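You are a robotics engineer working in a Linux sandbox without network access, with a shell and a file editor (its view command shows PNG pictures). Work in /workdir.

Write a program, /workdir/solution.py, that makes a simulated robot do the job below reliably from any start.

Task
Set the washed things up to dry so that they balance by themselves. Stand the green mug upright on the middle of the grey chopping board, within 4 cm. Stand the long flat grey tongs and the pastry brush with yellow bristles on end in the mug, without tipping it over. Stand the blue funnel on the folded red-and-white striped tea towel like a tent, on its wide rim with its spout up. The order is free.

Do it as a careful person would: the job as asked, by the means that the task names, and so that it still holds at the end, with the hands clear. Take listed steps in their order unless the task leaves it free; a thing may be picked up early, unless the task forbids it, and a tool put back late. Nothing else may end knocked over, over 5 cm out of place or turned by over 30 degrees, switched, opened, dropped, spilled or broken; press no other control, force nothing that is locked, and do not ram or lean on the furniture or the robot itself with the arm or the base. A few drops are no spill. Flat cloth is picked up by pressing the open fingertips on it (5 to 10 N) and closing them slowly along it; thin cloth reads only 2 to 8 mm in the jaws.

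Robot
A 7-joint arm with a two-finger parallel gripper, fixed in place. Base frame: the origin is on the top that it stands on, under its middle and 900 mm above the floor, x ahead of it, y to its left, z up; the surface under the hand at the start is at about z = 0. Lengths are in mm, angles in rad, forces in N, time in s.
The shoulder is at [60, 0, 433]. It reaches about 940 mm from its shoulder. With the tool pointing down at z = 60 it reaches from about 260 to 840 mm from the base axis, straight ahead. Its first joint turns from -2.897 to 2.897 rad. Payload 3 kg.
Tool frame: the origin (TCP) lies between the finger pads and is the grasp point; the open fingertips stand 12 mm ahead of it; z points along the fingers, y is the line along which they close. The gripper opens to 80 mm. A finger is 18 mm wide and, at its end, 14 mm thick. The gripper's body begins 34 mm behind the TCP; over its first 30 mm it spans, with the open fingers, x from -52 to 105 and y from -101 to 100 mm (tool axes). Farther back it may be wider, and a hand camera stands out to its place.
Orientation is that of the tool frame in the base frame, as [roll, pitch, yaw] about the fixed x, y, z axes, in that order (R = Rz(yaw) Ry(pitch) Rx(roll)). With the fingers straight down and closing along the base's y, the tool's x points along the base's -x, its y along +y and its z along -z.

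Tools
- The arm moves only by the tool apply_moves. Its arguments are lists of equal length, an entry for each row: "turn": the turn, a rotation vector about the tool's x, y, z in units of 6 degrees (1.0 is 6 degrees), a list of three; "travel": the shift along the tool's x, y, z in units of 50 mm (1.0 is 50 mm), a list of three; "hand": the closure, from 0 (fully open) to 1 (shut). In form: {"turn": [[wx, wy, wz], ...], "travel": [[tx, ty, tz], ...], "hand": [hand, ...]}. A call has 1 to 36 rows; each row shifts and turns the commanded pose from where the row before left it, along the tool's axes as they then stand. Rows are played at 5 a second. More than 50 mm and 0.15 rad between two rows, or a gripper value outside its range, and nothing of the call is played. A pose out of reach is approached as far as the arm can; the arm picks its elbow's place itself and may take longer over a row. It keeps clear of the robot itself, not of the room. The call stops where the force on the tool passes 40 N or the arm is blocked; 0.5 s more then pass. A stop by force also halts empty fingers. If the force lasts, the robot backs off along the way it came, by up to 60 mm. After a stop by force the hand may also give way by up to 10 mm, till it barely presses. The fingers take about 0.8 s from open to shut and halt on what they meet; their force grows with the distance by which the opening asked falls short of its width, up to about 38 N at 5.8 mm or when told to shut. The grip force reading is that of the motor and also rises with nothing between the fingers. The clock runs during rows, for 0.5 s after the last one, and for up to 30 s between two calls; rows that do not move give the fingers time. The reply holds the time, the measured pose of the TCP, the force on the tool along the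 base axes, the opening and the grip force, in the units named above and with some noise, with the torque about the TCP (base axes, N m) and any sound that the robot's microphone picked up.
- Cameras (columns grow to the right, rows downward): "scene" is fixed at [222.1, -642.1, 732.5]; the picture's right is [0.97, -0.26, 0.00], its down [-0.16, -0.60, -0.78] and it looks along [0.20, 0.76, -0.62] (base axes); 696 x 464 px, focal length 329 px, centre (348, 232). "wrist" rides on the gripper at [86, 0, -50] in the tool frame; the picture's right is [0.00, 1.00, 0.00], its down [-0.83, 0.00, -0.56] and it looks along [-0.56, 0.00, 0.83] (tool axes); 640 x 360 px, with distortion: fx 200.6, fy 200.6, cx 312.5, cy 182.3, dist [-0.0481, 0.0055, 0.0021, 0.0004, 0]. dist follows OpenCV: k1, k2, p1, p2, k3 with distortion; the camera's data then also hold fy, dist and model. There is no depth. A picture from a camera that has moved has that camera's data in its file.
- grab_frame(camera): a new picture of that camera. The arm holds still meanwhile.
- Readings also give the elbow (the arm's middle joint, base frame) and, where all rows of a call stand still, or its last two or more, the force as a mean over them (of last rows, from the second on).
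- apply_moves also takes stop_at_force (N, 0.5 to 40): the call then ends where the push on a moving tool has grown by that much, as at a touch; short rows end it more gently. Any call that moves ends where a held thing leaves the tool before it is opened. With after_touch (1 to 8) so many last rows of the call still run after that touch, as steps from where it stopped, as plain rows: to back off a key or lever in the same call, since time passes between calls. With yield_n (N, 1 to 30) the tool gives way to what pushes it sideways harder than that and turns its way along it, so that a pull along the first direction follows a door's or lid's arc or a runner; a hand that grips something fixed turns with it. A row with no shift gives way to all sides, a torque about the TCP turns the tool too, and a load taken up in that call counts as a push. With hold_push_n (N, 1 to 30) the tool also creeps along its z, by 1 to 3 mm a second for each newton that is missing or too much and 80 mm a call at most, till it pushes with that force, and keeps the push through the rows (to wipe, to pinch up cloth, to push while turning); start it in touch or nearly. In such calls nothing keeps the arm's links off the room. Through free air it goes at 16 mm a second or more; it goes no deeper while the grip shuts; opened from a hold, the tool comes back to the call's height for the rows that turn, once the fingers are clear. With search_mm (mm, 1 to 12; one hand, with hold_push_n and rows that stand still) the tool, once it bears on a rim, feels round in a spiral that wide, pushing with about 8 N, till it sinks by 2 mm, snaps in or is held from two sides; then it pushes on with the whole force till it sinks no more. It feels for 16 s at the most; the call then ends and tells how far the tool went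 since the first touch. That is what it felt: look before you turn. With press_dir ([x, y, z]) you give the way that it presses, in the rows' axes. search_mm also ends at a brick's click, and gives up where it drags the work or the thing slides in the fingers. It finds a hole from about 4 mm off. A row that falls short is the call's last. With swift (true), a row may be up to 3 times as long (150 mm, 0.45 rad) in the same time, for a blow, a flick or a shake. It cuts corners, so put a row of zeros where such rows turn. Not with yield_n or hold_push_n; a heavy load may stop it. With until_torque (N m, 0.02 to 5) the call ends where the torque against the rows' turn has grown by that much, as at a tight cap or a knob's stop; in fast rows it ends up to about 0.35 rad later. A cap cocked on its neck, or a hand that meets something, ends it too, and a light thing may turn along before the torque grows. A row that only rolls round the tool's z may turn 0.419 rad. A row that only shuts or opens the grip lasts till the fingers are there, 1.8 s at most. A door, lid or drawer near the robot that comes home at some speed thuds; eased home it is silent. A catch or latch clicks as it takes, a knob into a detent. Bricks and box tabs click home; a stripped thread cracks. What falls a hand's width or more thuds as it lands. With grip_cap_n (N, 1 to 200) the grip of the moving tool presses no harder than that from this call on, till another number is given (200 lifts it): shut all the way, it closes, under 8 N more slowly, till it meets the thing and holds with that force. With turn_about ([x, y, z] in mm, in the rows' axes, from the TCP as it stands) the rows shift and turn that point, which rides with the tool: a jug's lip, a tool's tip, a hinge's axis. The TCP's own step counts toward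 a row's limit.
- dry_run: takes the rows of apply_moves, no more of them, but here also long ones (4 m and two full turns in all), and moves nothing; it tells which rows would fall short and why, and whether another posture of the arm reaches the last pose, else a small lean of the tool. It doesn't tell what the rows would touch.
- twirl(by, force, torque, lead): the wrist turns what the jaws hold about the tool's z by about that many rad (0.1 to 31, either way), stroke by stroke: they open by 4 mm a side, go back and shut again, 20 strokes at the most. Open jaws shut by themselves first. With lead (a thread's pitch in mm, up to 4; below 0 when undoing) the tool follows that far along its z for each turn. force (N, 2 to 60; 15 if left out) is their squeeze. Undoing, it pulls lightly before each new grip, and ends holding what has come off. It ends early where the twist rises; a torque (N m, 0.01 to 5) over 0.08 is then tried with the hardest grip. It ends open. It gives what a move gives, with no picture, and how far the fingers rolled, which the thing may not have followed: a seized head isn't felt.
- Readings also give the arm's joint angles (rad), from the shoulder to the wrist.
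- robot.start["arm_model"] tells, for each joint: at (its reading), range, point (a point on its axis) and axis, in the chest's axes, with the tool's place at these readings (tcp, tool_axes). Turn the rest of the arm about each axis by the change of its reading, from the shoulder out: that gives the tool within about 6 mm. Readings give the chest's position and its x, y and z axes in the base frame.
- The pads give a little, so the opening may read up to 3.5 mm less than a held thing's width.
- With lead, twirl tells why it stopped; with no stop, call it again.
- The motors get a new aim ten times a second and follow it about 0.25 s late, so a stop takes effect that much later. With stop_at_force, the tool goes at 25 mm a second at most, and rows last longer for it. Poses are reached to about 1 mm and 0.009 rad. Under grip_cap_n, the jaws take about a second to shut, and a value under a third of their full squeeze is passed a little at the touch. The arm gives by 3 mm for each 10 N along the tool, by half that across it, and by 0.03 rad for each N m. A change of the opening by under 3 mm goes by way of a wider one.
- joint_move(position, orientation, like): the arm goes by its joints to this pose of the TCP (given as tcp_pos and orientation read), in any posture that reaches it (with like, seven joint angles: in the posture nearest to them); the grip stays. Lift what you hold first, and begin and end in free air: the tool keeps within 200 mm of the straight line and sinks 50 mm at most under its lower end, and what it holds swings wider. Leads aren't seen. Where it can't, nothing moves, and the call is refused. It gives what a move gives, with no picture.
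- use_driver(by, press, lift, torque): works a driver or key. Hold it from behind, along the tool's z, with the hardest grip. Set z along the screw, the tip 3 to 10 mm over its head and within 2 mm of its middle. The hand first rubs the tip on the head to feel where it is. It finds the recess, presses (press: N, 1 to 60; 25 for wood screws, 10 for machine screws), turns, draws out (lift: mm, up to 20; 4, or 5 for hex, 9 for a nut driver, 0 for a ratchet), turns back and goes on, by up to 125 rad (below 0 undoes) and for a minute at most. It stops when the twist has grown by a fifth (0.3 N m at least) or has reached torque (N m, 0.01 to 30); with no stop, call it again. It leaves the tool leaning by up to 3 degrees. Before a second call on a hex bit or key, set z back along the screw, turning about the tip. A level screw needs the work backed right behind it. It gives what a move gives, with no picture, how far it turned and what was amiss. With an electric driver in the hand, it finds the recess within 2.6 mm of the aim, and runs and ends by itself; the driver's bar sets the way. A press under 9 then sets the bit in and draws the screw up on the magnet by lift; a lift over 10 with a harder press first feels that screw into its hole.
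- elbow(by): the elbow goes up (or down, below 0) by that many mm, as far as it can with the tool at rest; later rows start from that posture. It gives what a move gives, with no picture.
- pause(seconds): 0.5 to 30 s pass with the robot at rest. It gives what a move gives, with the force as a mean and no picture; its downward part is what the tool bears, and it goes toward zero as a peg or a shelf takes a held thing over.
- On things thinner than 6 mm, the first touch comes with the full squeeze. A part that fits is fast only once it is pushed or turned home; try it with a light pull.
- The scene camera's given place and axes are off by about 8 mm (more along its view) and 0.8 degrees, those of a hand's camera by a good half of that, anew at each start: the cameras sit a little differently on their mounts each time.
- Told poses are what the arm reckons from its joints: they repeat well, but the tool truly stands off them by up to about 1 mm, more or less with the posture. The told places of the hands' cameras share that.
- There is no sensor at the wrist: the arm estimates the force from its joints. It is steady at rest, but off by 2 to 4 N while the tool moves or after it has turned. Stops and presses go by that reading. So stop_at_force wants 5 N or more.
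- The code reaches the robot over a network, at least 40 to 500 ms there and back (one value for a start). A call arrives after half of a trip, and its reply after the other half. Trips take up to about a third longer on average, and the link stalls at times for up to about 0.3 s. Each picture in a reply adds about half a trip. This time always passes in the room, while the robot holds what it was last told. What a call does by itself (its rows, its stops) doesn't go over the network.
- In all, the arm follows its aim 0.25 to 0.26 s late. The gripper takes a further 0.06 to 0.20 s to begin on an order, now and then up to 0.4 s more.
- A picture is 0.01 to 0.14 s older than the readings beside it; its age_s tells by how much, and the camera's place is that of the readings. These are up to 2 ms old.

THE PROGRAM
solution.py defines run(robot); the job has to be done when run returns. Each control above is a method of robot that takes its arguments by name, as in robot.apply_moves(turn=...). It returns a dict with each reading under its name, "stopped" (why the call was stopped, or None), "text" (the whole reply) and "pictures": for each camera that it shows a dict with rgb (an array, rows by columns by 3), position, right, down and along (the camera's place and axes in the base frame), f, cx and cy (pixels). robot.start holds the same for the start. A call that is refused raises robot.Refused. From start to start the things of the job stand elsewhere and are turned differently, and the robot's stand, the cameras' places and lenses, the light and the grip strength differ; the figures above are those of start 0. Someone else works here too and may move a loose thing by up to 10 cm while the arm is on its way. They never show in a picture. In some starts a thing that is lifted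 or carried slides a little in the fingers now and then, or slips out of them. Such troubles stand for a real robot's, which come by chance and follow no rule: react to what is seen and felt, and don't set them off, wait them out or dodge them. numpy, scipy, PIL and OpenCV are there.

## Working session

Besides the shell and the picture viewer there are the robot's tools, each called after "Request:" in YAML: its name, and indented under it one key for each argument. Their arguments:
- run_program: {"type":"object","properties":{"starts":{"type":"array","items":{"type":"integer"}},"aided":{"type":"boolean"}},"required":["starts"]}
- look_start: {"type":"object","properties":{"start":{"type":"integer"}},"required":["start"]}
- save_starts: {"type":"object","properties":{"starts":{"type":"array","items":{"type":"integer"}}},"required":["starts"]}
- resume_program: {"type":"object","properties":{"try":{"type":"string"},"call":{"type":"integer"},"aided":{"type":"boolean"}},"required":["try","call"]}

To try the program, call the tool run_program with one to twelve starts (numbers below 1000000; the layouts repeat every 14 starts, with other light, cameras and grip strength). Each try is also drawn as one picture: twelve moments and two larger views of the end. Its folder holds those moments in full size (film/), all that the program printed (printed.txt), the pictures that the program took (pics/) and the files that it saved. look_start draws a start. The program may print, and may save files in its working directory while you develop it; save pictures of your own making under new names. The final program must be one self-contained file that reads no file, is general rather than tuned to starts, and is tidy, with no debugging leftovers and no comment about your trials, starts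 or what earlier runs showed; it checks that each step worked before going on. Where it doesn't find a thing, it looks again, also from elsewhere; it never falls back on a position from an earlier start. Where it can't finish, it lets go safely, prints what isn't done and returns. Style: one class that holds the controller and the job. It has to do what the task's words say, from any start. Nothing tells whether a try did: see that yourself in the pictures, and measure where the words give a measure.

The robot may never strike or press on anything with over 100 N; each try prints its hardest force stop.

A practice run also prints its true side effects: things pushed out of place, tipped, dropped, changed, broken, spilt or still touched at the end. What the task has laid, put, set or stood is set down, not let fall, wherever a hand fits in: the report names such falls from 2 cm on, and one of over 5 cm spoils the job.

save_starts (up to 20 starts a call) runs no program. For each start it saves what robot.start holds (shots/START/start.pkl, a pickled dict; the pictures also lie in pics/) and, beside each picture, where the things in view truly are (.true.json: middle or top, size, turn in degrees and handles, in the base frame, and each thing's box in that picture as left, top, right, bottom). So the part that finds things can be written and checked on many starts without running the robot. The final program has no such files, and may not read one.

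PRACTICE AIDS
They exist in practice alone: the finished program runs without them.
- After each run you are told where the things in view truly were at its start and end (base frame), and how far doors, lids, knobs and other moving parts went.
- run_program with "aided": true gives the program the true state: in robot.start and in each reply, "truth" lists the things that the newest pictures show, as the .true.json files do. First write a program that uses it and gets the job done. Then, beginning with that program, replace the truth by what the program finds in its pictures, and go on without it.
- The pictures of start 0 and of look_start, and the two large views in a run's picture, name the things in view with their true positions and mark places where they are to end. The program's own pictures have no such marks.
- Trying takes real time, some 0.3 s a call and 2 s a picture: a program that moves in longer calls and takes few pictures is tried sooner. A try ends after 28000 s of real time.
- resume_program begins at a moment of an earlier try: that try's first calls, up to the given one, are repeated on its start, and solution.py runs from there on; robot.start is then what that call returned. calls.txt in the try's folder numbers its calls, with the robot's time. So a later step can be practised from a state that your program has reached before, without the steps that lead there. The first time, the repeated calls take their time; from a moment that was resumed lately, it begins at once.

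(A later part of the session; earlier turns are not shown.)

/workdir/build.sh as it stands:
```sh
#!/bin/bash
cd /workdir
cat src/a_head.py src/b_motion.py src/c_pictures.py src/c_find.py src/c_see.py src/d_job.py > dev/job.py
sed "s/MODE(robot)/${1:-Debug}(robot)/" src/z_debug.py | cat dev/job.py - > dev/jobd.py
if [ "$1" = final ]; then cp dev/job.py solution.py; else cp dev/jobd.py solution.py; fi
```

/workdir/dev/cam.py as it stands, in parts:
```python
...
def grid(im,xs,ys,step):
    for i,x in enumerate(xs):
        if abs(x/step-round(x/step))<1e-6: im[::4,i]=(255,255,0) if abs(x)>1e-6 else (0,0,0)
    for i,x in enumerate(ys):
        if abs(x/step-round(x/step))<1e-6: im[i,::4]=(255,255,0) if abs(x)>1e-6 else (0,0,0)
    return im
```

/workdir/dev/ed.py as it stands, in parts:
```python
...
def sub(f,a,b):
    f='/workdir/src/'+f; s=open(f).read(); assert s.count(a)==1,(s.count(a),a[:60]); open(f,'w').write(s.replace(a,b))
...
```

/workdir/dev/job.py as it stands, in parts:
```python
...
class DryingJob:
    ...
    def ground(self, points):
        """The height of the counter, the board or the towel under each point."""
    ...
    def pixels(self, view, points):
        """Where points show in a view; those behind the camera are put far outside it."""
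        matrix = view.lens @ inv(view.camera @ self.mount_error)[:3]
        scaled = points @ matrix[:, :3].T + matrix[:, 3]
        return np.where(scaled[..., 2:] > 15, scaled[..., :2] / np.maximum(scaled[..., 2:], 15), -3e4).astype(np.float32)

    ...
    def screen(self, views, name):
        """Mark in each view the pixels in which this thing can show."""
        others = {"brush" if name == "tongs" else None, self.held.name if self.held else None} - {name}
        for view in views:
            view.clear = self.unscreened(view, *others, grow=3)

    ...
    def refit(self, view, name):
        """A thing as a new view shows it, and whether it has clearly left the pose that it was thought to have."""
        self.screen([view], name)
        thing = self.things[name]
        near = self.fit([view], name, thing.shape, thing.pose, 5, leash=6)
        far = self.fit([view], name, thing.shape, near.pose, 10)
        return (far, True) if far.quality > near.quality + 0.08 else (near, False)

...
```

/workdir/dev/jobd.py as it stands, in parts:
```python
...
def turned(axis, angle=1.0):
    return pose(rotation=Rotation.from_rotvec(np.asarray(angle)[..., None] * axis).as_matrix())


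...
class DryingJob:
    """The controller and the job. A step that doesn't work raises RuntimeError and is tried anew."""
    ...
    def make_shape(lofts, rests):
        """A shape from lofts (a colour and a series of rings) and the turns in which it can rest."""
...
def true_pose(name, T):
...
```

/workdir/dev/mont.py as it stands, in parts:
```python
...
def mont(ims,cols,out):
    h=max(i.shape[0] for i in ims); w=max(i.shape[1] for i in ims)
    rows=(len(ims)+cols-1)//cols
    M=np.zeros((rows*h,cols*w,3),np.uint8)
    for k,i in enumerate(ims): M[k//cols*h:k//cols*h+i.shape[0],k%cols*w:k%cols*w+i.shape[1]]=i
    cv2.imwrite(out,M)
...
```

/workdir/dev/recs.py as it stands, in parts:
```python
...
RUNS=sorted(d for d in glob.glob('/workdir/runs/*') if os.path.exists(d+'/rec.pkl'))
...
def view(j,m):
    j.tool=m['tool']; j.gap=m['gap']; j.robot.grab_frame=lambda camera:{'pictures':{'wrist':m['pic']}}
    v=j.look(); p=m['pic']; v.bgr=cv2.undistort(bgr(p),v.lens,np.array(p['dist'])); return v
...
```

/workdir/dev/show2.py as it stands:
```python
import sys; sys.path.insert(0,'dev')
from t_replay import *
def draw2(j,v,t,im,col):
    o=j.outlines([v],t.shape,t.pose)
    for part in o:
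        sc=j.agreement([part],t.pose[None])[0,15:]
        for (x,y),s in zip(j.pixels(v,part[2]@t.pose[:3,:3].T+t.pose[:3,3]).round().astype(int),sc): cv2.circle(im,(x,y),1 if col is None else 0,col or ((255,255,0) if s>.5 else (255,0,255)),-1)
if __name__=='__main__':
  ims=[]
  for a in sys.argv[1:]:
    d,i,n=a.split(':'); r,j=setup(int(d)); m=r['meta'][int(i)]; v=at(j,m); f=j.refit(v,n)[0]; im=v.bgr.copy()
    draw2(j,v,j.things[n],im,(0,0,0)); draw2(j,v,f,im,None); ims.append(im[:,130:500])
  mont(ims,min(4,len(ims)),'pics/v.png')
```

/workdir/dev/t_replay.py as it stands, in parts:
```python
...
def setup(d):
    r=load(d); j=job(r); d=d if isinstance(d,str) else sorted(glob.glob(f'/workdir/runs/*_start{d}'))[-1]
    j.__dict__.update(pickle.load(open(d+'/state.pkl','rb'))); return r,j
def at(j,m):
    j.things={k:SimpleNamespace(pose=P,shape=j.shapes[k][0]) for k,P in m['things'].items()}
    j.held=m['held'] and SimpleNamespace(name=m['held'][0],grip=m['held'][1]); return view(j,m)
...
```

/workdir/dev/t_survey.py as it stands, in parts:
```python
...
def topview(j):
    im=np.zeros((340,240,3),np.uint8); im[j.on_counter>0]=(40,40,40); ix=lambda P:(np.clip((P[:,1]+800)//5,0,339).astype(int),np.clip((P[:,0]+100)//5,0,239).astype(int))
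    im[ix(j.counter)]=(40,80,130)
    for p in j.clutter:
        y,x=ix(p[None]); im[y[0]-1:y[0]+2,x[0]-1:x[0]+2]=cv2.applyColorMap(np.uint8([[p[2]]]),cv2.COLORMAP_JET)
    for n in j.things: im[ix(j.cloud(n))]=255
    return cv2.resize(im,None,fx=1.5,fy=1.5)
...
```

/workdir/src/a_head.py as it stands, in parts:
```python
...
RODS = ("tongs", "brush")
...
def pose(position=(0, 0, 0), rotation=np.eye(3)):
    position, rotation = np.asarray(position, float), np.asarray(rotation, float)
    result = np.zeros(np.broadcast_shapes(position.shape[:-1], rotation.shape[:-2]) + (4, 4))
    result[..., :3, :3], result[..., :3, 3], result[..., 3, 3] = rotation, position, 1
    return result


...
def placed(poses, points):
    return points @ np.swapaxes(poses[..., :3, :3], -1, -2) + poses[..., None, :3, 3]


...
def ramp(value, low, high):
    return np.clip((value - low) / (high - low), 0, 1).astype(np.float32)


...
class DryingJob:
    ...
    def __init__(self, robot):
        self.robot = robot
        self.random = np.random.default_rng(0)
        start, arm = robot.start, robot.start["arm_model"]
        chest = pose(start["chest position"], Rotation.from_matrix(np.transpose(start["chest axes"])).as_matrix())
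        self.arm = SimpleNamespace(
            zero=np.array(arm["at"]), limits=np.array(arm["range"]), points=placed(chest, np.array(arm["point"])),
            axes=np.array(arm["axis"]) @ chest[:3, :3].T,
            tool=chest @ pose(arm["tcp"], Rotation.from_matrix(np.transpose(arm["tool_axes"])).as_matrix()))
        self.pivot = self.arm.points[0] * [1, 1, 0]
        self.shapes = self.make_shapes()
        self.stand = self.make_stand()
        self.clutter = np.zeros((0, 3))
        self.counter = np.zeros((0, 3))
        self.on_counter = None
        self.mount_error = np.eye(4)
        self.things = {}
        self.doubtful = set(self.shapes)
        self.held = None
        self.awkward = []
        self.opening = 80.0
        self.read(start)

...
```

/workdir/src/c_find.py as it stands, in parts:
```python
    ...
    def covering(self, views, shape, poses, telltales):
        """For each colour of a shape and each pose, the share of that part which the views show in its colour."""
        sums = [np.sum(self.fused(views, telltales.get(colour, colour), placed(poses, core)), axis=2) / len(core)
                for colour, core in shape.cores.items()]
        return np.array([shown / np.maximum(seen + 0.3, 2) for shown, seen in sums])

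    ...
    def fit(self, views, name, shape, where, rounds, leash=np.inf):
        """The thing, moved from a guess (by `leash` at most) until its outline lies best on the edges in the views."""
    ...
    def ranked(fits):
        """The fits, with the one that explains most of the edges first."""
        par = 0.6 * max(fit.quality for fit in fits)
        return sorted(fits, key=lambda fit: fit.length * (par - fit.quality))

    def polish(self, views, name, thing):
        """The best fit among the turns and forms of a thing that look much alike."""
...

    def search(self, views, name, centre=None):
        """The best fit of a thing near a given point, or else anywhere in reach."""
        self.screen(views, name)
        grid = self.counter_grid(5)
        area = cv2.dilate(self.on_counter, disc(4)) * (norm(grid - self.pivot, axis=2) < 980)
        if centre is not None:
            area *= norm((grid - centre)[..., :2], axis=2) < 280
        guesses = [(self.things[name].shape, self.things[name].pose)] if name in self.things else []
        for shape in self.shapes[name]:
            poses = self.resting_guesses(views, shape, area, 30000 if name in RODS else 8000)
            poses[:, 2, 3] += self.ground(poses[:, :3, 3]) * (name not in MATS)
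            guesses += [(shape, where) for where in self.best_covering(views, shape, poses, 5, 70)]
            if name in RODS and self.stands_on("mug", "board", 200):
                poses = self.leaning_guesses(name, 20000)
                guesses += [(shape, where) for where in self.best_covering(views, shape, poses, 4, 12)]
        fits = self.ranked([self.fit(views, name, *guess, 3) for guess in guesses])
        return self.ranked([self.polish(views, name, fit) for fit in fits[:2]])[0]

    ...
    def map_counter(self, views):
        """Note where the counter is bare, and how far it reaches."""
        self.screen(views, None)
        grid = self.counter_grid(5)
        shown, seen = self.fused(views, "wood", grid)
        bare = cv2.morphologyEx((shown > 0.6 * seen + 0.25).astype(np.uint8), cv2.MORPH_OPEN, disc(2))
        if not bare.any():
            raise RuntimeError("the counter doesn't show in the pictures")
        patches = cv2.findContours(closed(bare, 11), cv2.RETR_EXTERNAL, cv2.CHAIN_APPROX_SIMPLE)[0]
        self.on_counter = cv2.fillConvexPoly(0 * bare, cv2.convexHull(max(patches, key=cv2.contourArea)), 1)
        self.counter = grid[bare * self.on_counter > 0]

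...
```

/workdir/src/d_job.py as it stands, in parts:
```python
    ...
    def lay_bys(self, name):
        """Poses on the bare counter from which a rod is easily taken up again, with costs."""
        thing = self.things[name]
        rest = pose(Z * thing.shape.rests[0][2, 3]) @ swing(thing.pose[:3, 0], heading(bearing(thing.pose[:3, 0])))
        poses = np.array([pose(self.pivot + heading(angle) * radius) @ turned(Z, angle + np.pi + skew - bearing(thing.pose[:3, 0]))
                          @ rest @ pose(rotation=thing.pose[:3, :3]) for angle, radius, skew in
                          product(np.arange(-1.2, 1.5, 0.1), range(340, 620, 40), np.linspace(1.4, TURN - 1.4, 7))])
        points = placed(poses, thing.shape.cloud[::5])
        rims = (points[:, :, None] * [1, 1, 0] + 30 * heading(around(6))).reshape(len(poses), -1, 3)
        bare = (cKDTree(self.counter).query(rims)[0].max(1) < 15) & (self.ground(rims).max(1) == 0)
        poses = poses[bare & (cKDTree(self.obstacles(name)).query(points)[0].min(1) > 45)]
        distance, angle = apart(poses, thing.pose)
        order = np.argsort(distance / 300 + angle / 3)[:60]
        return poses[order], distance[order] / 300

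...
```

View /workdir/pics/v.png

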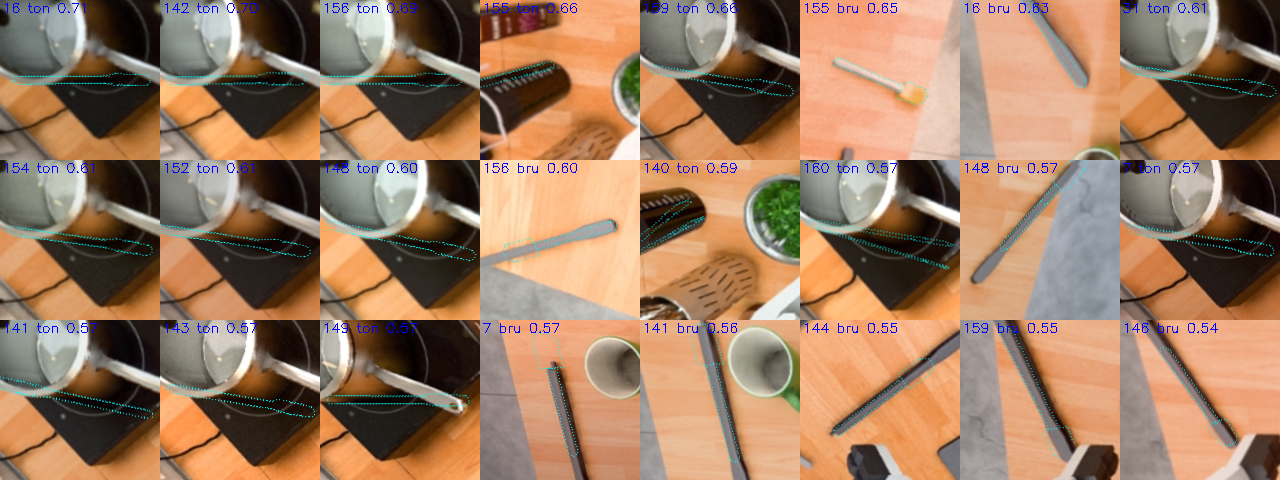

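```bash
cd /workdir && export OMP_NUM_THREADS=1 && python - <<'E'
import sys; sys.path.insert(0,'dev')
from ed import *
sub('c_find.py','''    def search(self, views, name, centre=None):''','''    def vetted(self, views, name, fit):
        """The fit, marked down if one of its colours is missing or if it is a rod among the other things."""
        points = placed(fit.pose, fit.shape.sparse) * [1, 1, 0]
        in_the_open = (self.counter.query(points)[0] < 35) | (self.ground(points) > 0) | (name not in RODS)
        colours = self.covering(views, fit.shape, fit.pose[None], {})
        fit.quality *= ramp(colours.min(), 0.08, 0.22) * ramp(in_the_open.mean(), 0.4, 0.7)
        return fit

    def search(self, views, name, centre=None):''')
sub('c_find.py','''        fits = self.ranked([self.fit(views, name, *guess, 3) for guess in guesses])
        return self.ranked([self.polish(views, name, fit) for fit in fits[:2]])[0]''','''        fits = self.ranked([self.vetted(views, name, self.fit(views, name, *guess, 3)) for guess in guesses])
        return self.ranked([self.vetted(views, name, self.polish(views, name, fit)) for fit in fits[:2]])[0]''')
sub('c_find.py','self.counter = grid[bare * self.on_counter > 0]','self.counter = cKDTree(grid[bare * self.on_counter > 0])')
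sub('a_head.py','self.counter = np.zeros((0, 3))','self.counter = None')
sub('d_job.py','cKDTree(self.counter).query(rims)','self.counter.query(rims)')
E
sed -i 's/ix(j.counter)/ix(j.counter.data)/' dev/t_survey.py
./build.sh Debug; (python dev/t_survey.py; python dev/t_false.py) 2>&1 | tail -12
```

```text
006_start140 0 8s; 006_start141 0 9s; 006_start142 0 8s; 006_start143 0 8s; 006_start144 0 8s; 006_start151 0 8s; 007_start146 0 8s; 007_start148 0 8s; 007_start149 tow 0.69 (-1 4 0 -0) 0 8s; 007_start152 0 8s; 008_start16 0 8s; 008_start27 0 8s; 008_start31 0 8s; 008_start33 0 7s; 008_start38 0 10s; 008_start7 0 8s; 009_start154 tow 0.55 (2 -1 0 -0) ton 0.58 (-4 3 0 178) 0 8s; 009_start155 fun 0.59 (-1 -0 -0 -4) ton 0.71 (2 0 0 180) 0 8s; 009_start156 0 8s; 009_start157 0 8s; 009_start158 tow 0.79 (-3 4 0 0) 0 7s; 009_start159 0 8s; 009_start160 0 7s
[[0.57, 0.58, 0.0, 0.13, 0.94], [1.39, 0.8, 0.0, 0.31, 0.7], [0.47, 0.56, 0.3, 0.35, 0.71], [0.7, 0.66, 0.2, 0.39, 0.8], [1.41, 0.6, 0.2, 1.25, 0.9], [0.9, 0.94, 0.05, 0.25, 0.87]]
board true q,c,n min [  0.79   0.89 386.  ] false top [(0.38, 0.91, 378.0, [552.0, 677.0]), (0.36, 0.93, 535.0, [546.0, 528.0]), (0.35, 0.91, 393.0, [551.0, 680.0]), (0.34, 0.5, 125.0, [-111.0, -525.0])]
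towel true q,c,n min [  0.55   0.83 181.  ] false top [(0.12, 0.13, 40.0, [603.0, -736.0]), (0.11, 0.2, 75.0, [715.0, -691.0]), (0.1, 0.12, 52.0, [19.0, -888.0]), (0.06, 0.2, 151.0, [699.0, -582.0])]
funnel true q,c,n min [  0.59   0.81 291.  ] false top [(0.2, 0.18, 34.0, [1119.0, -584.0]), (0.14, 0.16, 60.0, [1054.0, -661.0]), (0.14, 0.14, 33.0, [1110.0, -700.0]), (0.12, 0.22, 64.0, [976.0, -636.0])]
mug true q,c,n min [ 0.68  0.33 91.  ] false top [(0.44, 0.28, 67.0, [785.0, -204.0]), (0.39, 0.28, 67.0, [399.0, -731.0]), (0.33, 0.45, 192.0, [754.0, -177.0]), (0.32, 0.31, 106.0, [411.0, -699.0])]
brush true q,c,n min [  0.65   0.49 248.  ] false top [(0.32, 0.36, 195.0, [384.0, -544.0]), (0.32, 0.32, 289.0, [422.0, -194.0]), (0.3, 0.2, 142.0, [790.0, -620.0]), (0.29, 0.35, 224.0, [436.0, -489.0])]
tongs true q,c,n min [  0.58   0.72 277.  ] false top [(0.63, 0.47, 128.0, [63.0, -673.0]), (0.63, 0.42, 112.0, [835.0, -628.0]), (0.6, 0.5, 138.0, [912.0, -561.0]), (0.59, 0.58, 166.0, [148.0, -456.0])]
```

```bash
cd /workdir && grep -v "funnel\|towel\|board" runs/009_start157/log.txt | sed -n '12,70p' | cut -c1-170; echo; grep -v "funnel\|towel\|board" runs/009_start158/log.txt | sed -n '12,75p' | cut -c1-170
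```

```text
[72 124s]   seen mug [572.  42.   8.] [ 0.7   0.71 -0.  ] q 0.78 done true [584, 54, 56] 46 0 [8, 103]
[72 124s] plan tongs cost 1.0 at [5. 0. 5.] tilt 0.20 -> 0.97 wrist 0.6 -> -0.5 axis [-0.34 -0.19  0.92] cpu 0.5
[74 130s]   refit tongs q 0.90 n 209 d 1 a 0 
[80 138s]   held tongs gap 16.0 model [432. 428.  47.] -167 0 true [431, 428, 46] -167 2 [38, 54]
[80 138s]   refit tongs q 0.84 n 196 d 5 a 0 
[80 138s] plan tongs cost 1.0 at [5. 0. 8.] tilt 0.20 -> 0.97 wrist 0.6 -> -0.5 axis [-0.34 -0.19  0.92] cpu 0.1
[82 144s]   held tongs gap 16.0 model [515.  10. 268.] -150 67 true [514, 10, 268] -150 68 [125, 412]
[82 144s]   refit tongs q 0.66 n 205 d 31 a 1 MOVED
[85 153s]   held tongs gap 16.0 model [536.  23. 143.] -150 67 true [521, 17, 171] -146 68 [27, 315]
[85 153s]   refit tongs q 0.72 n 216 d 2 a 1 
[86 156s] plan tongs cost 0.6 at [35. -2.  5.] tilt 0.98 -> 0.98 wrist -0.5 -> 0.1 axis [-0.39  0.    0.92] cpu 0.1
[88 158s]   held tongs gap 15.8 model [507.  43. 268.] -180 67 true [490, 44, 294] -176 68 [150, 437]
[88 158s]   refit tongs q 0.63 n 202 d 2 a 0 
[91 167s]   held tongs gap 15.8 model [530.  42. 142.] 179 67 true [513, 44, 168] -177 67 [24, 311]
[91 167s]   refit tongs q 0.63 n 215 d 3 a 1 
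[92 171s] plan tongs cost 0.7 at [35. -2.  5.] tilt 0.98 -> 0.98 wrist 0.1 -> 0.7 axis [-0.34  0.19  0.92] cpu 0.0
[94 173s]   held tongs gap 15.8 model [515.  76. 268.] 150 67 true [485, 95, 287] 156 76 [137, 436]
[94 173s]   refit tongs q 0.56 n 202 d 2 a 0 
[97 182s]   held tongs gap 15.5 model [536.  62. 143.] 150 67 true [506, 82, 163] 156 76 [13, 312]
[97 182s]   refit tongs q 0.62 n 239 d 4 a 1 
[98 186s] plan tongs cost 0.8 at [35. -2.  5.] tilt 0.97 -> 0.98 wrist 0.7 -> -1.1 axis [-0.19 -0.34  0.92] cpu 0.1
[100 190s]   held tongs gap 15.5 model [538. -14. 268.] -121 67 true [518, -44, 286] -115 76 [137, 435]
[100 190s]   refit tongs q 0.66 n 238 d 1 a 1 
[103 198s]   held tongs gap 15.5 model [551.   6. 144.] -120 67 true [531, -24, 163] -115 76 [14, 312]
[103 198s]   refit tongs q 0.81 n 282 d 4 a 1 
[104 202s] TROUBLE RuntimeError("the tongs couldn't be set down in its place") [532. -20. 300.] gap 15.5 q [ 0.14  0.35  0.09  2.03 -0.67  1.57 -0.53]
[105 202s]   held tongs gap 15.5 model [539. -13. 266.] -121 67 true [519, -44, 285] -116 76 [136, 434]
[105 202s]   refit tongs q 0.64 n 196 d 7 a 0 MOVED
[105 202s] plan tongs cost 2.0 at [42. -2.  7.] tilt 0.98 -> 0.19 wrist -1.1 -> -3.2 axis [ 0.88  0.48 -0.  ] cpu 0.1
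[107 209s]   held tongs gap 15.5 model [463. 221.  44.] 29 1 true [497, 237, 24] 30 7 [-2, 50]
[107 209s]   refit tongs q 0.86 n 243 d 3 a 1 
[110 214s]   held tongs gap 15.5 model [464. 221.  11.] 29 1 true [497, 236, 7] 30 0 [-1, 15]
[110 214s]   refit tongs q 0.82 n 219 d 4 a 1 
[110 214s] release tongs lowest 3.7 q [-0.09  0.93  0.5   2.04 -0.83  0.6  -2.63]
[120 233s]   seen mug [567.  41.   8.] [ 0.76  0.65 -0.  ] q 0.79 done true [581, 52, 56] 41 0 [8, 103]
[126 241s]   seen tongs [501. 237.  11.] [ 0.87  0.5  -0.03] q 0.76  true [497, 235, 7] 30 3 [-2, 15]
[126 241s] plan tongs cost 1.4 at [20.  0.  0.] tilt 0.38 -> 0.82 wrist -0.0 -> -2.5 axis [-0.34  0.19  0.92] cpu 0.6
[128 247s]   refit tongs q 0.91 n 383 d 3 a 0 
[134 257s] TROUBLE RuntimeError("the fingers didn't close on the tongs") [524. 250.  33.] gap 54.4 q [ 0.17  0.9   0.32  1.86 -0.4   0.84  0.23]
[140 265s]   seen tongs [431. 248.   7.] [0.81 0.58 0.  ] q 0.82  true [431, 249, 7] 36 6 [-2, 16]
[140 265s] plan tongs cost 4.6 at [-30.   0.   3.] tilt 0.00 -> 1.17 wrist -0.0 -> -0.8 axis [ 0.28  0.28 -0.92] cpu 0.4
[142 272s]   refit tongs q 0.90 n 205 d 1 a 0 
[148 280s]   held tongs gap 15.3 model [431. 248.  47.] 36 0 true [431, 248, 43] 36 3 [27, 59]
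[148 280s]   refit tongs q 0.90 n 246 d 2 a 2 
[148 280s] plan tongs cost 1.3 at [-29.  -0.   6.] tilt 0.01 -> 1.17 wrist -0.0 -> -0.8 axis [ 0.28  0.28 -0.92] cpu 0.0
[150 285s]   held tongs gap 15.3 model [522.  -6. 266.] 45 67 true [519, -8, 264] 45 70 [118, 409]
[150 285s]   refit tongs q 0.78 n 258 d 3 a 1 
[153 293s]   held tongs gap 15.3 model [537.  10. 162.] 44 67 true [534, 7, 160] 44 71 [14, 306]
[153 293s]   refit tongs q 0.84 n 260 d 3 a 2 
[153 293s] release tongs lowest 20.9 q [ 0.2   0.78  0.05  1.7  -0.53  1.76 -0.31]
[163 308s]   seen mug [568.  41.   8.] [ 0.76  0.65 -0.  ] q 0.66 done true [581, 52, 56] 41 0 [8, 103]
[163 308s]   seen tongs [533.   6. 142.] [ 0.39  0.36 -0.85] q 0.63 done true [527, 3, 143] 44 56 [13, 273]
[163 308s] plan brush cost 5.0 at [30.  0.  9.] tilt 0.18 -> 1.27 wrist 0.6 -> -1.2 axis [-0.03 -0.1   1.  ] cpu 3.6
[165 320s]   refit brush q 0.74 n 184 d 1 a 0 
[171 329s]   held brush gap 14.3 model [355. 282.  45.] -170 1 true [356, 282, 45] -170 1 [37, 52]
[171 329s]   refit brush q 0.76 n 238 d 2 a 1 
[171 329s] plan brush cost 3.2 at [30.  0.  9.] tilt 0.18 -> 1.27 wrist 0.6 -> -1.7 axis [ 0.03 -0.1   1.  ] cpu 0.3
[173 335s]   held brush gap 14.3 model [564.  43. 235.] -77 84 true [564, 43, 234] -85 84 [123, 346]
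[173 335s]   refit brush q 0.63 n 238 d 1 a 1 

[57 95s] plan tongs cost 1.4 at [5. 0. 5.] tilt 0.20 -> 0.97 wrist -2.5 -> -1.4 axis [ 0.34  0.19 -0.92] cpu 0.6
[59 102s]   refit tongs q 0.76 n 177 d 4 a 1 
[65 111s]   held tongs gap 16.2 model [542. -78.  47.] 136 0 true [545, -81, 46] 136 3 [38, 55]
[65 111s]   refit tongs q 0.86 n 217 d 5 a 0 
[65 111s] plan tongs cost 1.2 at [ 4. -0.  8.] tilt 0.20 -> 0.97 wrist -2.5 -> -1.4 axis [ 0.34  0.19 -0.92] cpu 0.1
[66 114s] apply_moves stopped in row 11: the held thing left the tool; the commanded pose is now the measured one
[66 114s] TROUBLE RuntimeError('the tongs left the fingers') [ 495. -246.  157.] gap 0.0 q [-0.55  0.46  0.12  2.21 -0.64  0.79 -1.37]
[72 122s]   seen tongs [ 520. -196.   12.] [-0.38  0.92 -0.03] q 0.46  true [534, -186, 11] 119 90 [-5, 27]
[72 122s] plan tongs cost 1.4 at [ 5.  0. -1.] tilt 0.17 -> 0.97 wrist -2.4 -> -1.4 axis [ 0.34  0.19 -0.92] cpu 0.6
[74 131s]   refit tongs q 0.51 n 250 d 5 a 0 
[80 139s]   held tongs gap 15.0 model [ 516. -195.   52.] 112 2 true [516, -194, 52] 112 91 [36, 67]
[80 139s]   refit tongs q 0.66 n 227 d 6 a 0 
[80 139s] plan tongs cost 1.2 at [ 5. -0.  3.] tilt 0.17 -> 0.97 wrist -2.4 -> -1.4 axis [ 0.34  0.19 -0.92] cpu 0.1
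[81 143s] apply_moves stopped in row 12: the held thing left the tool; the commanded pose is now the measured one
[81 143s] TROUBLE RuntimeError('the tongs left the fingers') [ 442. -334.  188.] gap 0.0 q [-0.18  0.46 -0.4   2.2  -0.5   0.82 -1.21]
[87 150s]   seen tongs [ 524. -300.   16.] [-0.19  0.98 -0.05] q 0.67  true [515, -295, 16] 98 90 [-5, 36]
[87 150s] plan tongs cost 1.6 at [20.  4.  0.] tilt 0.40 -> 0.82 wrist -2.3 -> -1.7 axis [0.19 0.34 0.92] cpu 0.3
[89 158s]   refit tongs q 0.65 n 451 d 4 a 1 
[95 167s]   held tongs gap 15.1 model [ 524. -295.   55.] 102 90 true [522, -293, 55] 102 90 [35, 76]
[95 167s]   refit tongs q 0.70 n 169 d 100 a 2 MOVED
[95 167s] plan tongs None 192
[95 167s] TROUBLE RuntimeError("the tongs couldn't be set down in its place") [ 520. -276.   63.] gap 15.1 q [-0.    0.82 -0.54  2.24 -0.67 -0.08 -1.45]
[96 167s]   held tongs gap 15.1 model [ 502. -199.   39.] 101 90 true [522, -293, 55] 102 90 [34, 76]
[96 167s]   refit tongs q 0.70 n 172 d 0 a 0 
[96 167s] plan tongs cost 0.6 at [-81.  18.   2.] tilt 0.40 -> 0.31 wrist -2.3 -> -0.0 axis [ 0.92 -0.39  0.  ] cpu 0.0
[98 173s]   held tongs gap 15.2 model [ 521. -195.   42.] -23 90 true [430, -158, 50] -23 90 [31, 68]
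[98 173s]   refit tongs q 0.78 n 176 d 1 a 2 
[101 177s]   held tongs gap 15.2 model [ 521. -194.    1.] -23 90 true [430, -157, 11] -23 90 [-5, 27]
[101 177s]   refit tongs q 0.73 n 174 d 6 a 0 
[101 177s] release tongs lowest -11.1 q [-0.16  0.74 -0.18  2.29  0.33  0.46 -0.24]
[111 191s]   seen mug [ 293. -288.    8.] [-0.69  0.72  0.  ] q 0.51  true [287, -284, 49] 135 13 [-10, 109]
[117 198s]   seen tongs [ 424. -157.   12.] [ 0.93 -0.38 -0.01] q 0.66  true [433, -150, 11] -26 90 [-5, 27]
[117 198s] plan mug cost 0.6 at [-6. 35. 72.] tilt 0.20 -> 0.20 wrist -0.4 -> -0.2 axis [-0.69  0.72  0.  ] cpu 0.5
[119 204s]   refit mug q 0.40 n 215 d 1 a 0 
[125 213s]   held mug gap 5.6 model [ 282. -275.   95.] 134 0 true [284, -281, 89] 142 14 [28, 150]
[125 213s]   refit mug q 0.55 n 281 d 16 a 11 MOVED
[125 213s] plan mug cost 0.1 at [-6. 35. 72.] tilt 0.20 -> 0.20 wrist -0.4 -> -0.6 axis [-0.92  0.4   0.  ] cpu 0.0
[127 216s]   held mug gap 5.6 model [ 415. -363.   90.] 157 0 true [420, -368, 84] 165 14 [23, 145]
[127 216s]   refit mug q 0.50 n 312 d 15 a 13 MOVED
[130 220s]   held mug gap 5.6 model [ 416. -364.   64.] 157 0 true [420, -368, 58] 165 14 [-3, 118]
[130 220s]   refit mug q 0.47 n 314 d 15 a 13 MOVED
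[130 220s] release mug lowest 16.2 q [-0.45  0.73 -0.34  2.04  0.23  0.6  -0.71]
[140 232s]   seen mug [ 443. -377.    8.] [-0.94  0.35  0.  ] q 0.79 done true [426, -372, 56] 159 0 [8, 103]
[140 232s] plan tongs cost 1.1 at [ 5. -5.  0.] tilt 0.51 -> 0.67 wrist -0.0 -> -1.8 axis [0.19 0.34 0.92] cpu 0.4
[142 235s]   refit tongs q 0.80 n 435 d 5 a 0 
[148 244s]   held tongs gap 15.1 model [ 430. -157.   52.] -22 90 true [432, -157, 51] -23 90 [35, 68]
[148 244s]   refit tongs q 0.86 n 219 d 4 a 1 
[148 244s] plan tongs cost 0.9 at [ 5. -4.  0.] tilt 0.51 -> 0.67 wrist -0.0 -> -1.8 axis [0.19 0.34 0.92] cpu 0.1
[150 248s]   held tongs gap 15.1 model [ 475. -321.  266.] 60 90 true [474, -318, 268] 58 91 [123, 413]
[150 248s]   refit tongs q 0.86 n 231 d 4 a 6 MOVED
[153 258s]   held tongs gap 15.1 model [ 463. -341.  146.] 60 90 true [465, -340, 150] 62 89 [11, 289]
[153 258s]   refit tongs q 0.76 n 230 d 2 a 2 
[153 258s] release tongs lowest 4.7 q [-0.88  0.53  0.06  2.11  0.73  0.82 -2.5 ]
[163 273s]   seen mug [ 440. -382.    8.] [-0.9   0.43  0.  ] q 0.69 done true [426, -375, 56] 156 0 [8, 103]
[163 273s]   seen tongs [ 472. -335.  152.] [0.24 0.46 0.86] q 0.66 done true [466, -336, 148] 62 89 [11, 285]
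[163 273s] plan brush cost 3.2 at [30.  0. 10.] tilt 0.48 -> 0.87 wrist -0.5 -> -1.8 axis [0.1  0.17 0.98] cpu 1.5
[165 284s]   refit brush q 0.85 n 188 d 4 a 1 
[171 292s]   held brush gap 14.4 model [414. 150.  45.] 55 1 true [413, 146, 46] 56 1 [38, 54]
[171 292s]   refit brush q 0.84 n 256 d 6 a 0 
[171 292s] plan brush cost 3.2 at [30.  0. 10.] tilt 0.48 -> 0.87 wrist -0.5 -> -1.8 axis [0.1  0.17 0.98] cpu 0.4
[173 300s]   held brush gap 14.3 model [ 439. -347.  235.] 59 78 true [438, -347, 233] 59 78 [123, 343]
[173 300s]   refit brush q 0.62 n 255 d 3 a 1 
[176 308s]   held brush gap 14.3 model [ 428. -363.  126.] 61 79 true [427, -363, 124] 59 78 [14, 234]
[176 308s]   refit brush q 0.37 n 253 d 6 a 0 
```

```bash
cd /workdir && export OMP_NUM_THREADS=1 && cat > dev/show5.py <<'E'
import sys; sys.path.insert(0,'dev')
from show2 import *
ims=[]
for a in sys.argv[1:]:
    d,c,n=a.split(':'); r,j=setup(int(d)); m=[m for m in r['meta'] if m['call']==int(c)][0]; v=at(j,m); im=v.bgr.copy()
    if n:
        f,mv=j.refit(v,n); j.screen([v],n); f0=j.fit([v],n,f.shape,j.things[n].pose,0)
        draw2(j,v,j.things[n],im,(0,0,0)); draw2(j,v,f,im,None); cv2.putText(im,'%s %.2f>%.2f %s'%(a,f0.quality,f.quality,'MOVED'*int(mv)),(134,352),0,.5,(255,0,0),1)
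    ims.append(im[:,130:500])
mont(ims,min(4,len(ims)),'pics/v.png')
E
python dev/show5.py 157:80: 157:82: 158:95: 158:150: 157:80:tongs 157:82:tongs 158:95:tongs 158:150:tongs
```

```text
(no output)
```

View /workdir/pics/v.png

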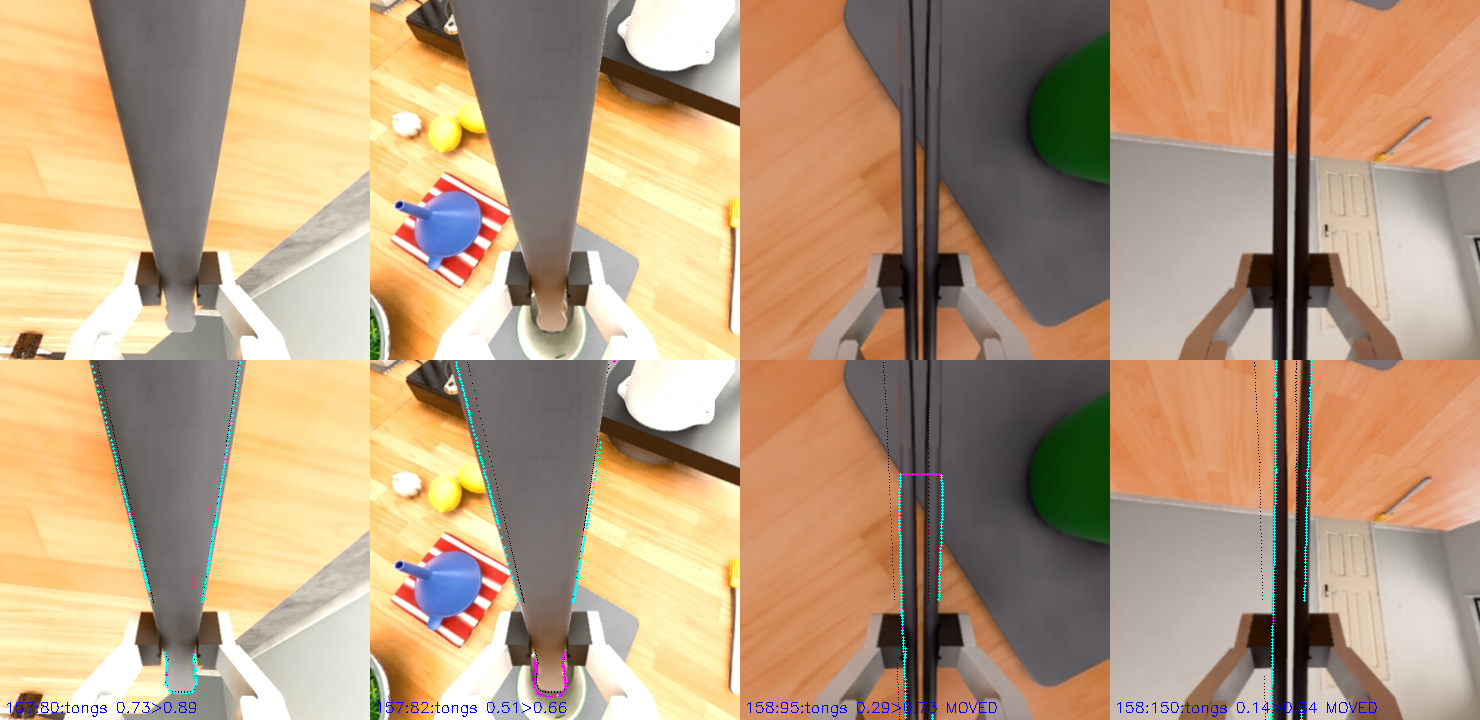

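```bash
cd /workdir && export OMP_NUM_THREADS=1 && cat > dev/show6.py <<'E'
import sys; sys.path.insert(0,'dev')
from show2 import *
ims=[]; cache={}
for a in sys.argv[2:]:
    d,c,n=a.split(':')
    if d not in cache: cache[d]=setup(int(d))
    r,j=cache[d]; m=[m for m in r['meta'] if m['call']==int(c)][0]; v=at(j,m); P=true_pose(n,m['T'])
    x,y=j.pixels(v,P[:3,3]); crop=cv2.getRectSubPix(v.bgr,(180,180),(float(np.clip(x,90,550)),float(np.clip(y,90,270))))
    ims.append(cv2.resize(crop,None,fx=2,fy=2,interpolation=cv2.INTER_CUBIC))
mont(ims,int(sys.argv[1]),'pics/v.png')
E
python dev/show6.py 4 158:68:tongs 158:70:tongs 158:72:tongs 158:85:tongs 155:5:tongs 155:11:tongs 154:5:tongs 154:9:tongs
```

```text
(no output)
```

View /workdir/pics/v.png

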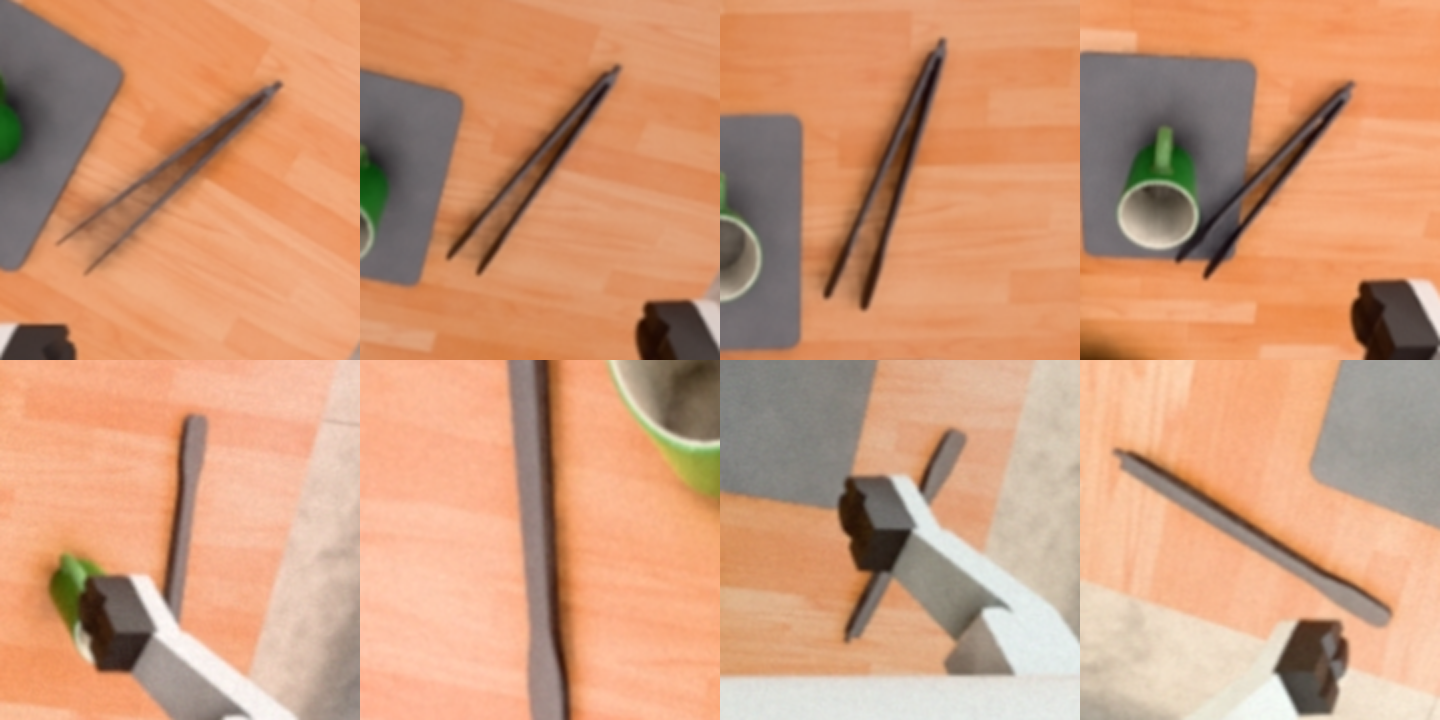

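```bash
cd /workdir && export OMP_NUM_THREADS=1 && cat > dev/t_shape.py <<'E'
import sys; sys.path.insert(0,'dev')
from t_replay import *
from jobd import *
def bar(*st): return [np.array([[x,-h,lo],[x,h,lo],[x,h,hi],[x,-h,hi]],float) for x,h,lo,hi in st]
tab=("dark", bar((142, 3.5, -3, 3), (152, 3.5, -3, 3)))
def shut(o,rest=np.eye(4)): return DryingJob.make_shape([("dark",bar(*[(x,w,-h,h) for x,w,h,t in o])),tab],[rest])
def opn(o,s,rest): return DryingJob.make_shape([*[("dark",bar(*[(x,w,sd*(h-t+s*(137-x)),sd*(h+s*(137-x))) for x,w,h,t in o])) for sd in (1,-1)],tab],[rest])
C={'old':[(-152,4,7,3.5),(-144,11.5,7,3.5),(-100,12.8,7,3.5),(-70,7.5,7,3.5),(142,8.6,7,3.5)],
'A':[(-152,4,3,3),(-144,11.5,3,3),(-100,12.8,4,3),(-70,7.5,5.5,4),(0,7.9,7.3,5.5),(142,8.6,7.5,5.5)],
'B':[(-152,4,3,3),(-144,11.5,3,3),(-100,12.8,4,3),(-70,7.5,6.5,5),(142,8.6,8,5.5)],
'C':[(-152,6,3,3),(-144,12,3,3),(-95,13,4,3),(-65,8,6.5,5),(142,8.6,8.5,5.5)],
'D':[(-152,6,2.5,2.5),(-144,12,2.5,2.5),(-95,13,4.5,4),(-65,8.5,7,6),(140,8.6,8,6)],
}
def one(d):
    r,j=setup(d); M=r['meta']; k=[i for i,m in enumerate(M) if 'survey' not in m['why']]; k=k[0] if k else len(M)
    vs=[view(j,m) for m in M[:k]]; P=true_pose('tongs',M[k-1]['T']); j.screen(vs,'tongs')
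    return [[j.fit(vs,'tongs',shut(o),P@turned(Z,a),7).quality for a in (0.,np.pi)] for o in C.values()]
if __name__=='__main__':
    np.set_printoptions(suppress=True,precision=3)
    with Pool(2) as p: R=np.array(p.map(one,RUNS,1))
    print('mean',R[...,0].mean(0),'min',R[...,0].min(0),'margin',(R[...,0]-R[...,1]).mean(0),(R[...,0]-R[...,1]).min(0))
    r,j=setup(158)
    for calls in ((68,70,72),(83,85,87),(113,115,117),(74,),(142,)):
        ms=[m for m in r['meta'] if m['call'] in calls]; vs=[at(j,m) for m in ms]; j.screen(vs,'tongs'); P=true_pose('tongs',ms[-1]['T'])
        print(calls,{k:[round(float(max(j.fit(vs,'tongs',opn(o,s,turned(X,np.pi/2)),P@pose(Z*dz)@turned(Y,a),6).quality for dz,a in ((0,0),(8,.07),(-8,-.07),(8,-.07),(-8,.07)))),2) for s in (.06,.067,.075)] for k,o in C.items()})
E
python dev/t_shape.py
```

```text
mean [0.847 0.871 0.865 0.841 0.827] min [0.584 0.706 0.695 0.624 0.589] margin [0.104 0.069 0.062 0.065 0.071] [-0.014  0.033  0.024  0.024  0.023]
(68, 70, 72) {'old': [0.69, 0.65, 0.6], 'A': [0.69, 0.71, 0.67], 'B': [0.69, 0.7, 0.66], 'C': [0.67, 0.69, 0.66], 'D': [0.68, 0.7, 0.67]}
(83, 85, 87) {'old': [0.69, 0.68, 0.67], 'A': [0.67, 0.69, 0.69], 'B': [0.66, 0.68, 0.68], 'C': [0.65, 0.67, 0.67], 'D': [0.65, 0.67, 0.68]}
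(113, 115, 117) {'old': [0.69, 0.67, 0.6], 'A': [0.67, 0.7, 0.7], 'B': [0.67, 0.7, 0.69], 'C': [0.65, 0.69, 0.68], 'D': [0.67, 0.71, 0.7]}
(74,) {'old': [0.78, 0.81, 0.68], 'A': [0.72, 0.75, 0.8], 'B': [0.66, 0.75, 0.73], 'C': [0.67, 0.74, 0.75], 'D': [0.66, 0.71, 0.65]}
(142,) {'old': [0.8, 0.8, 0.68], 'A': [0.67, 0.74, 0.81], 'B': [0.67, 0.73, 0.8], 'C': [0.64, 0.71, 0.79], 'D': [0.64, 0.7, 0.77]}
```

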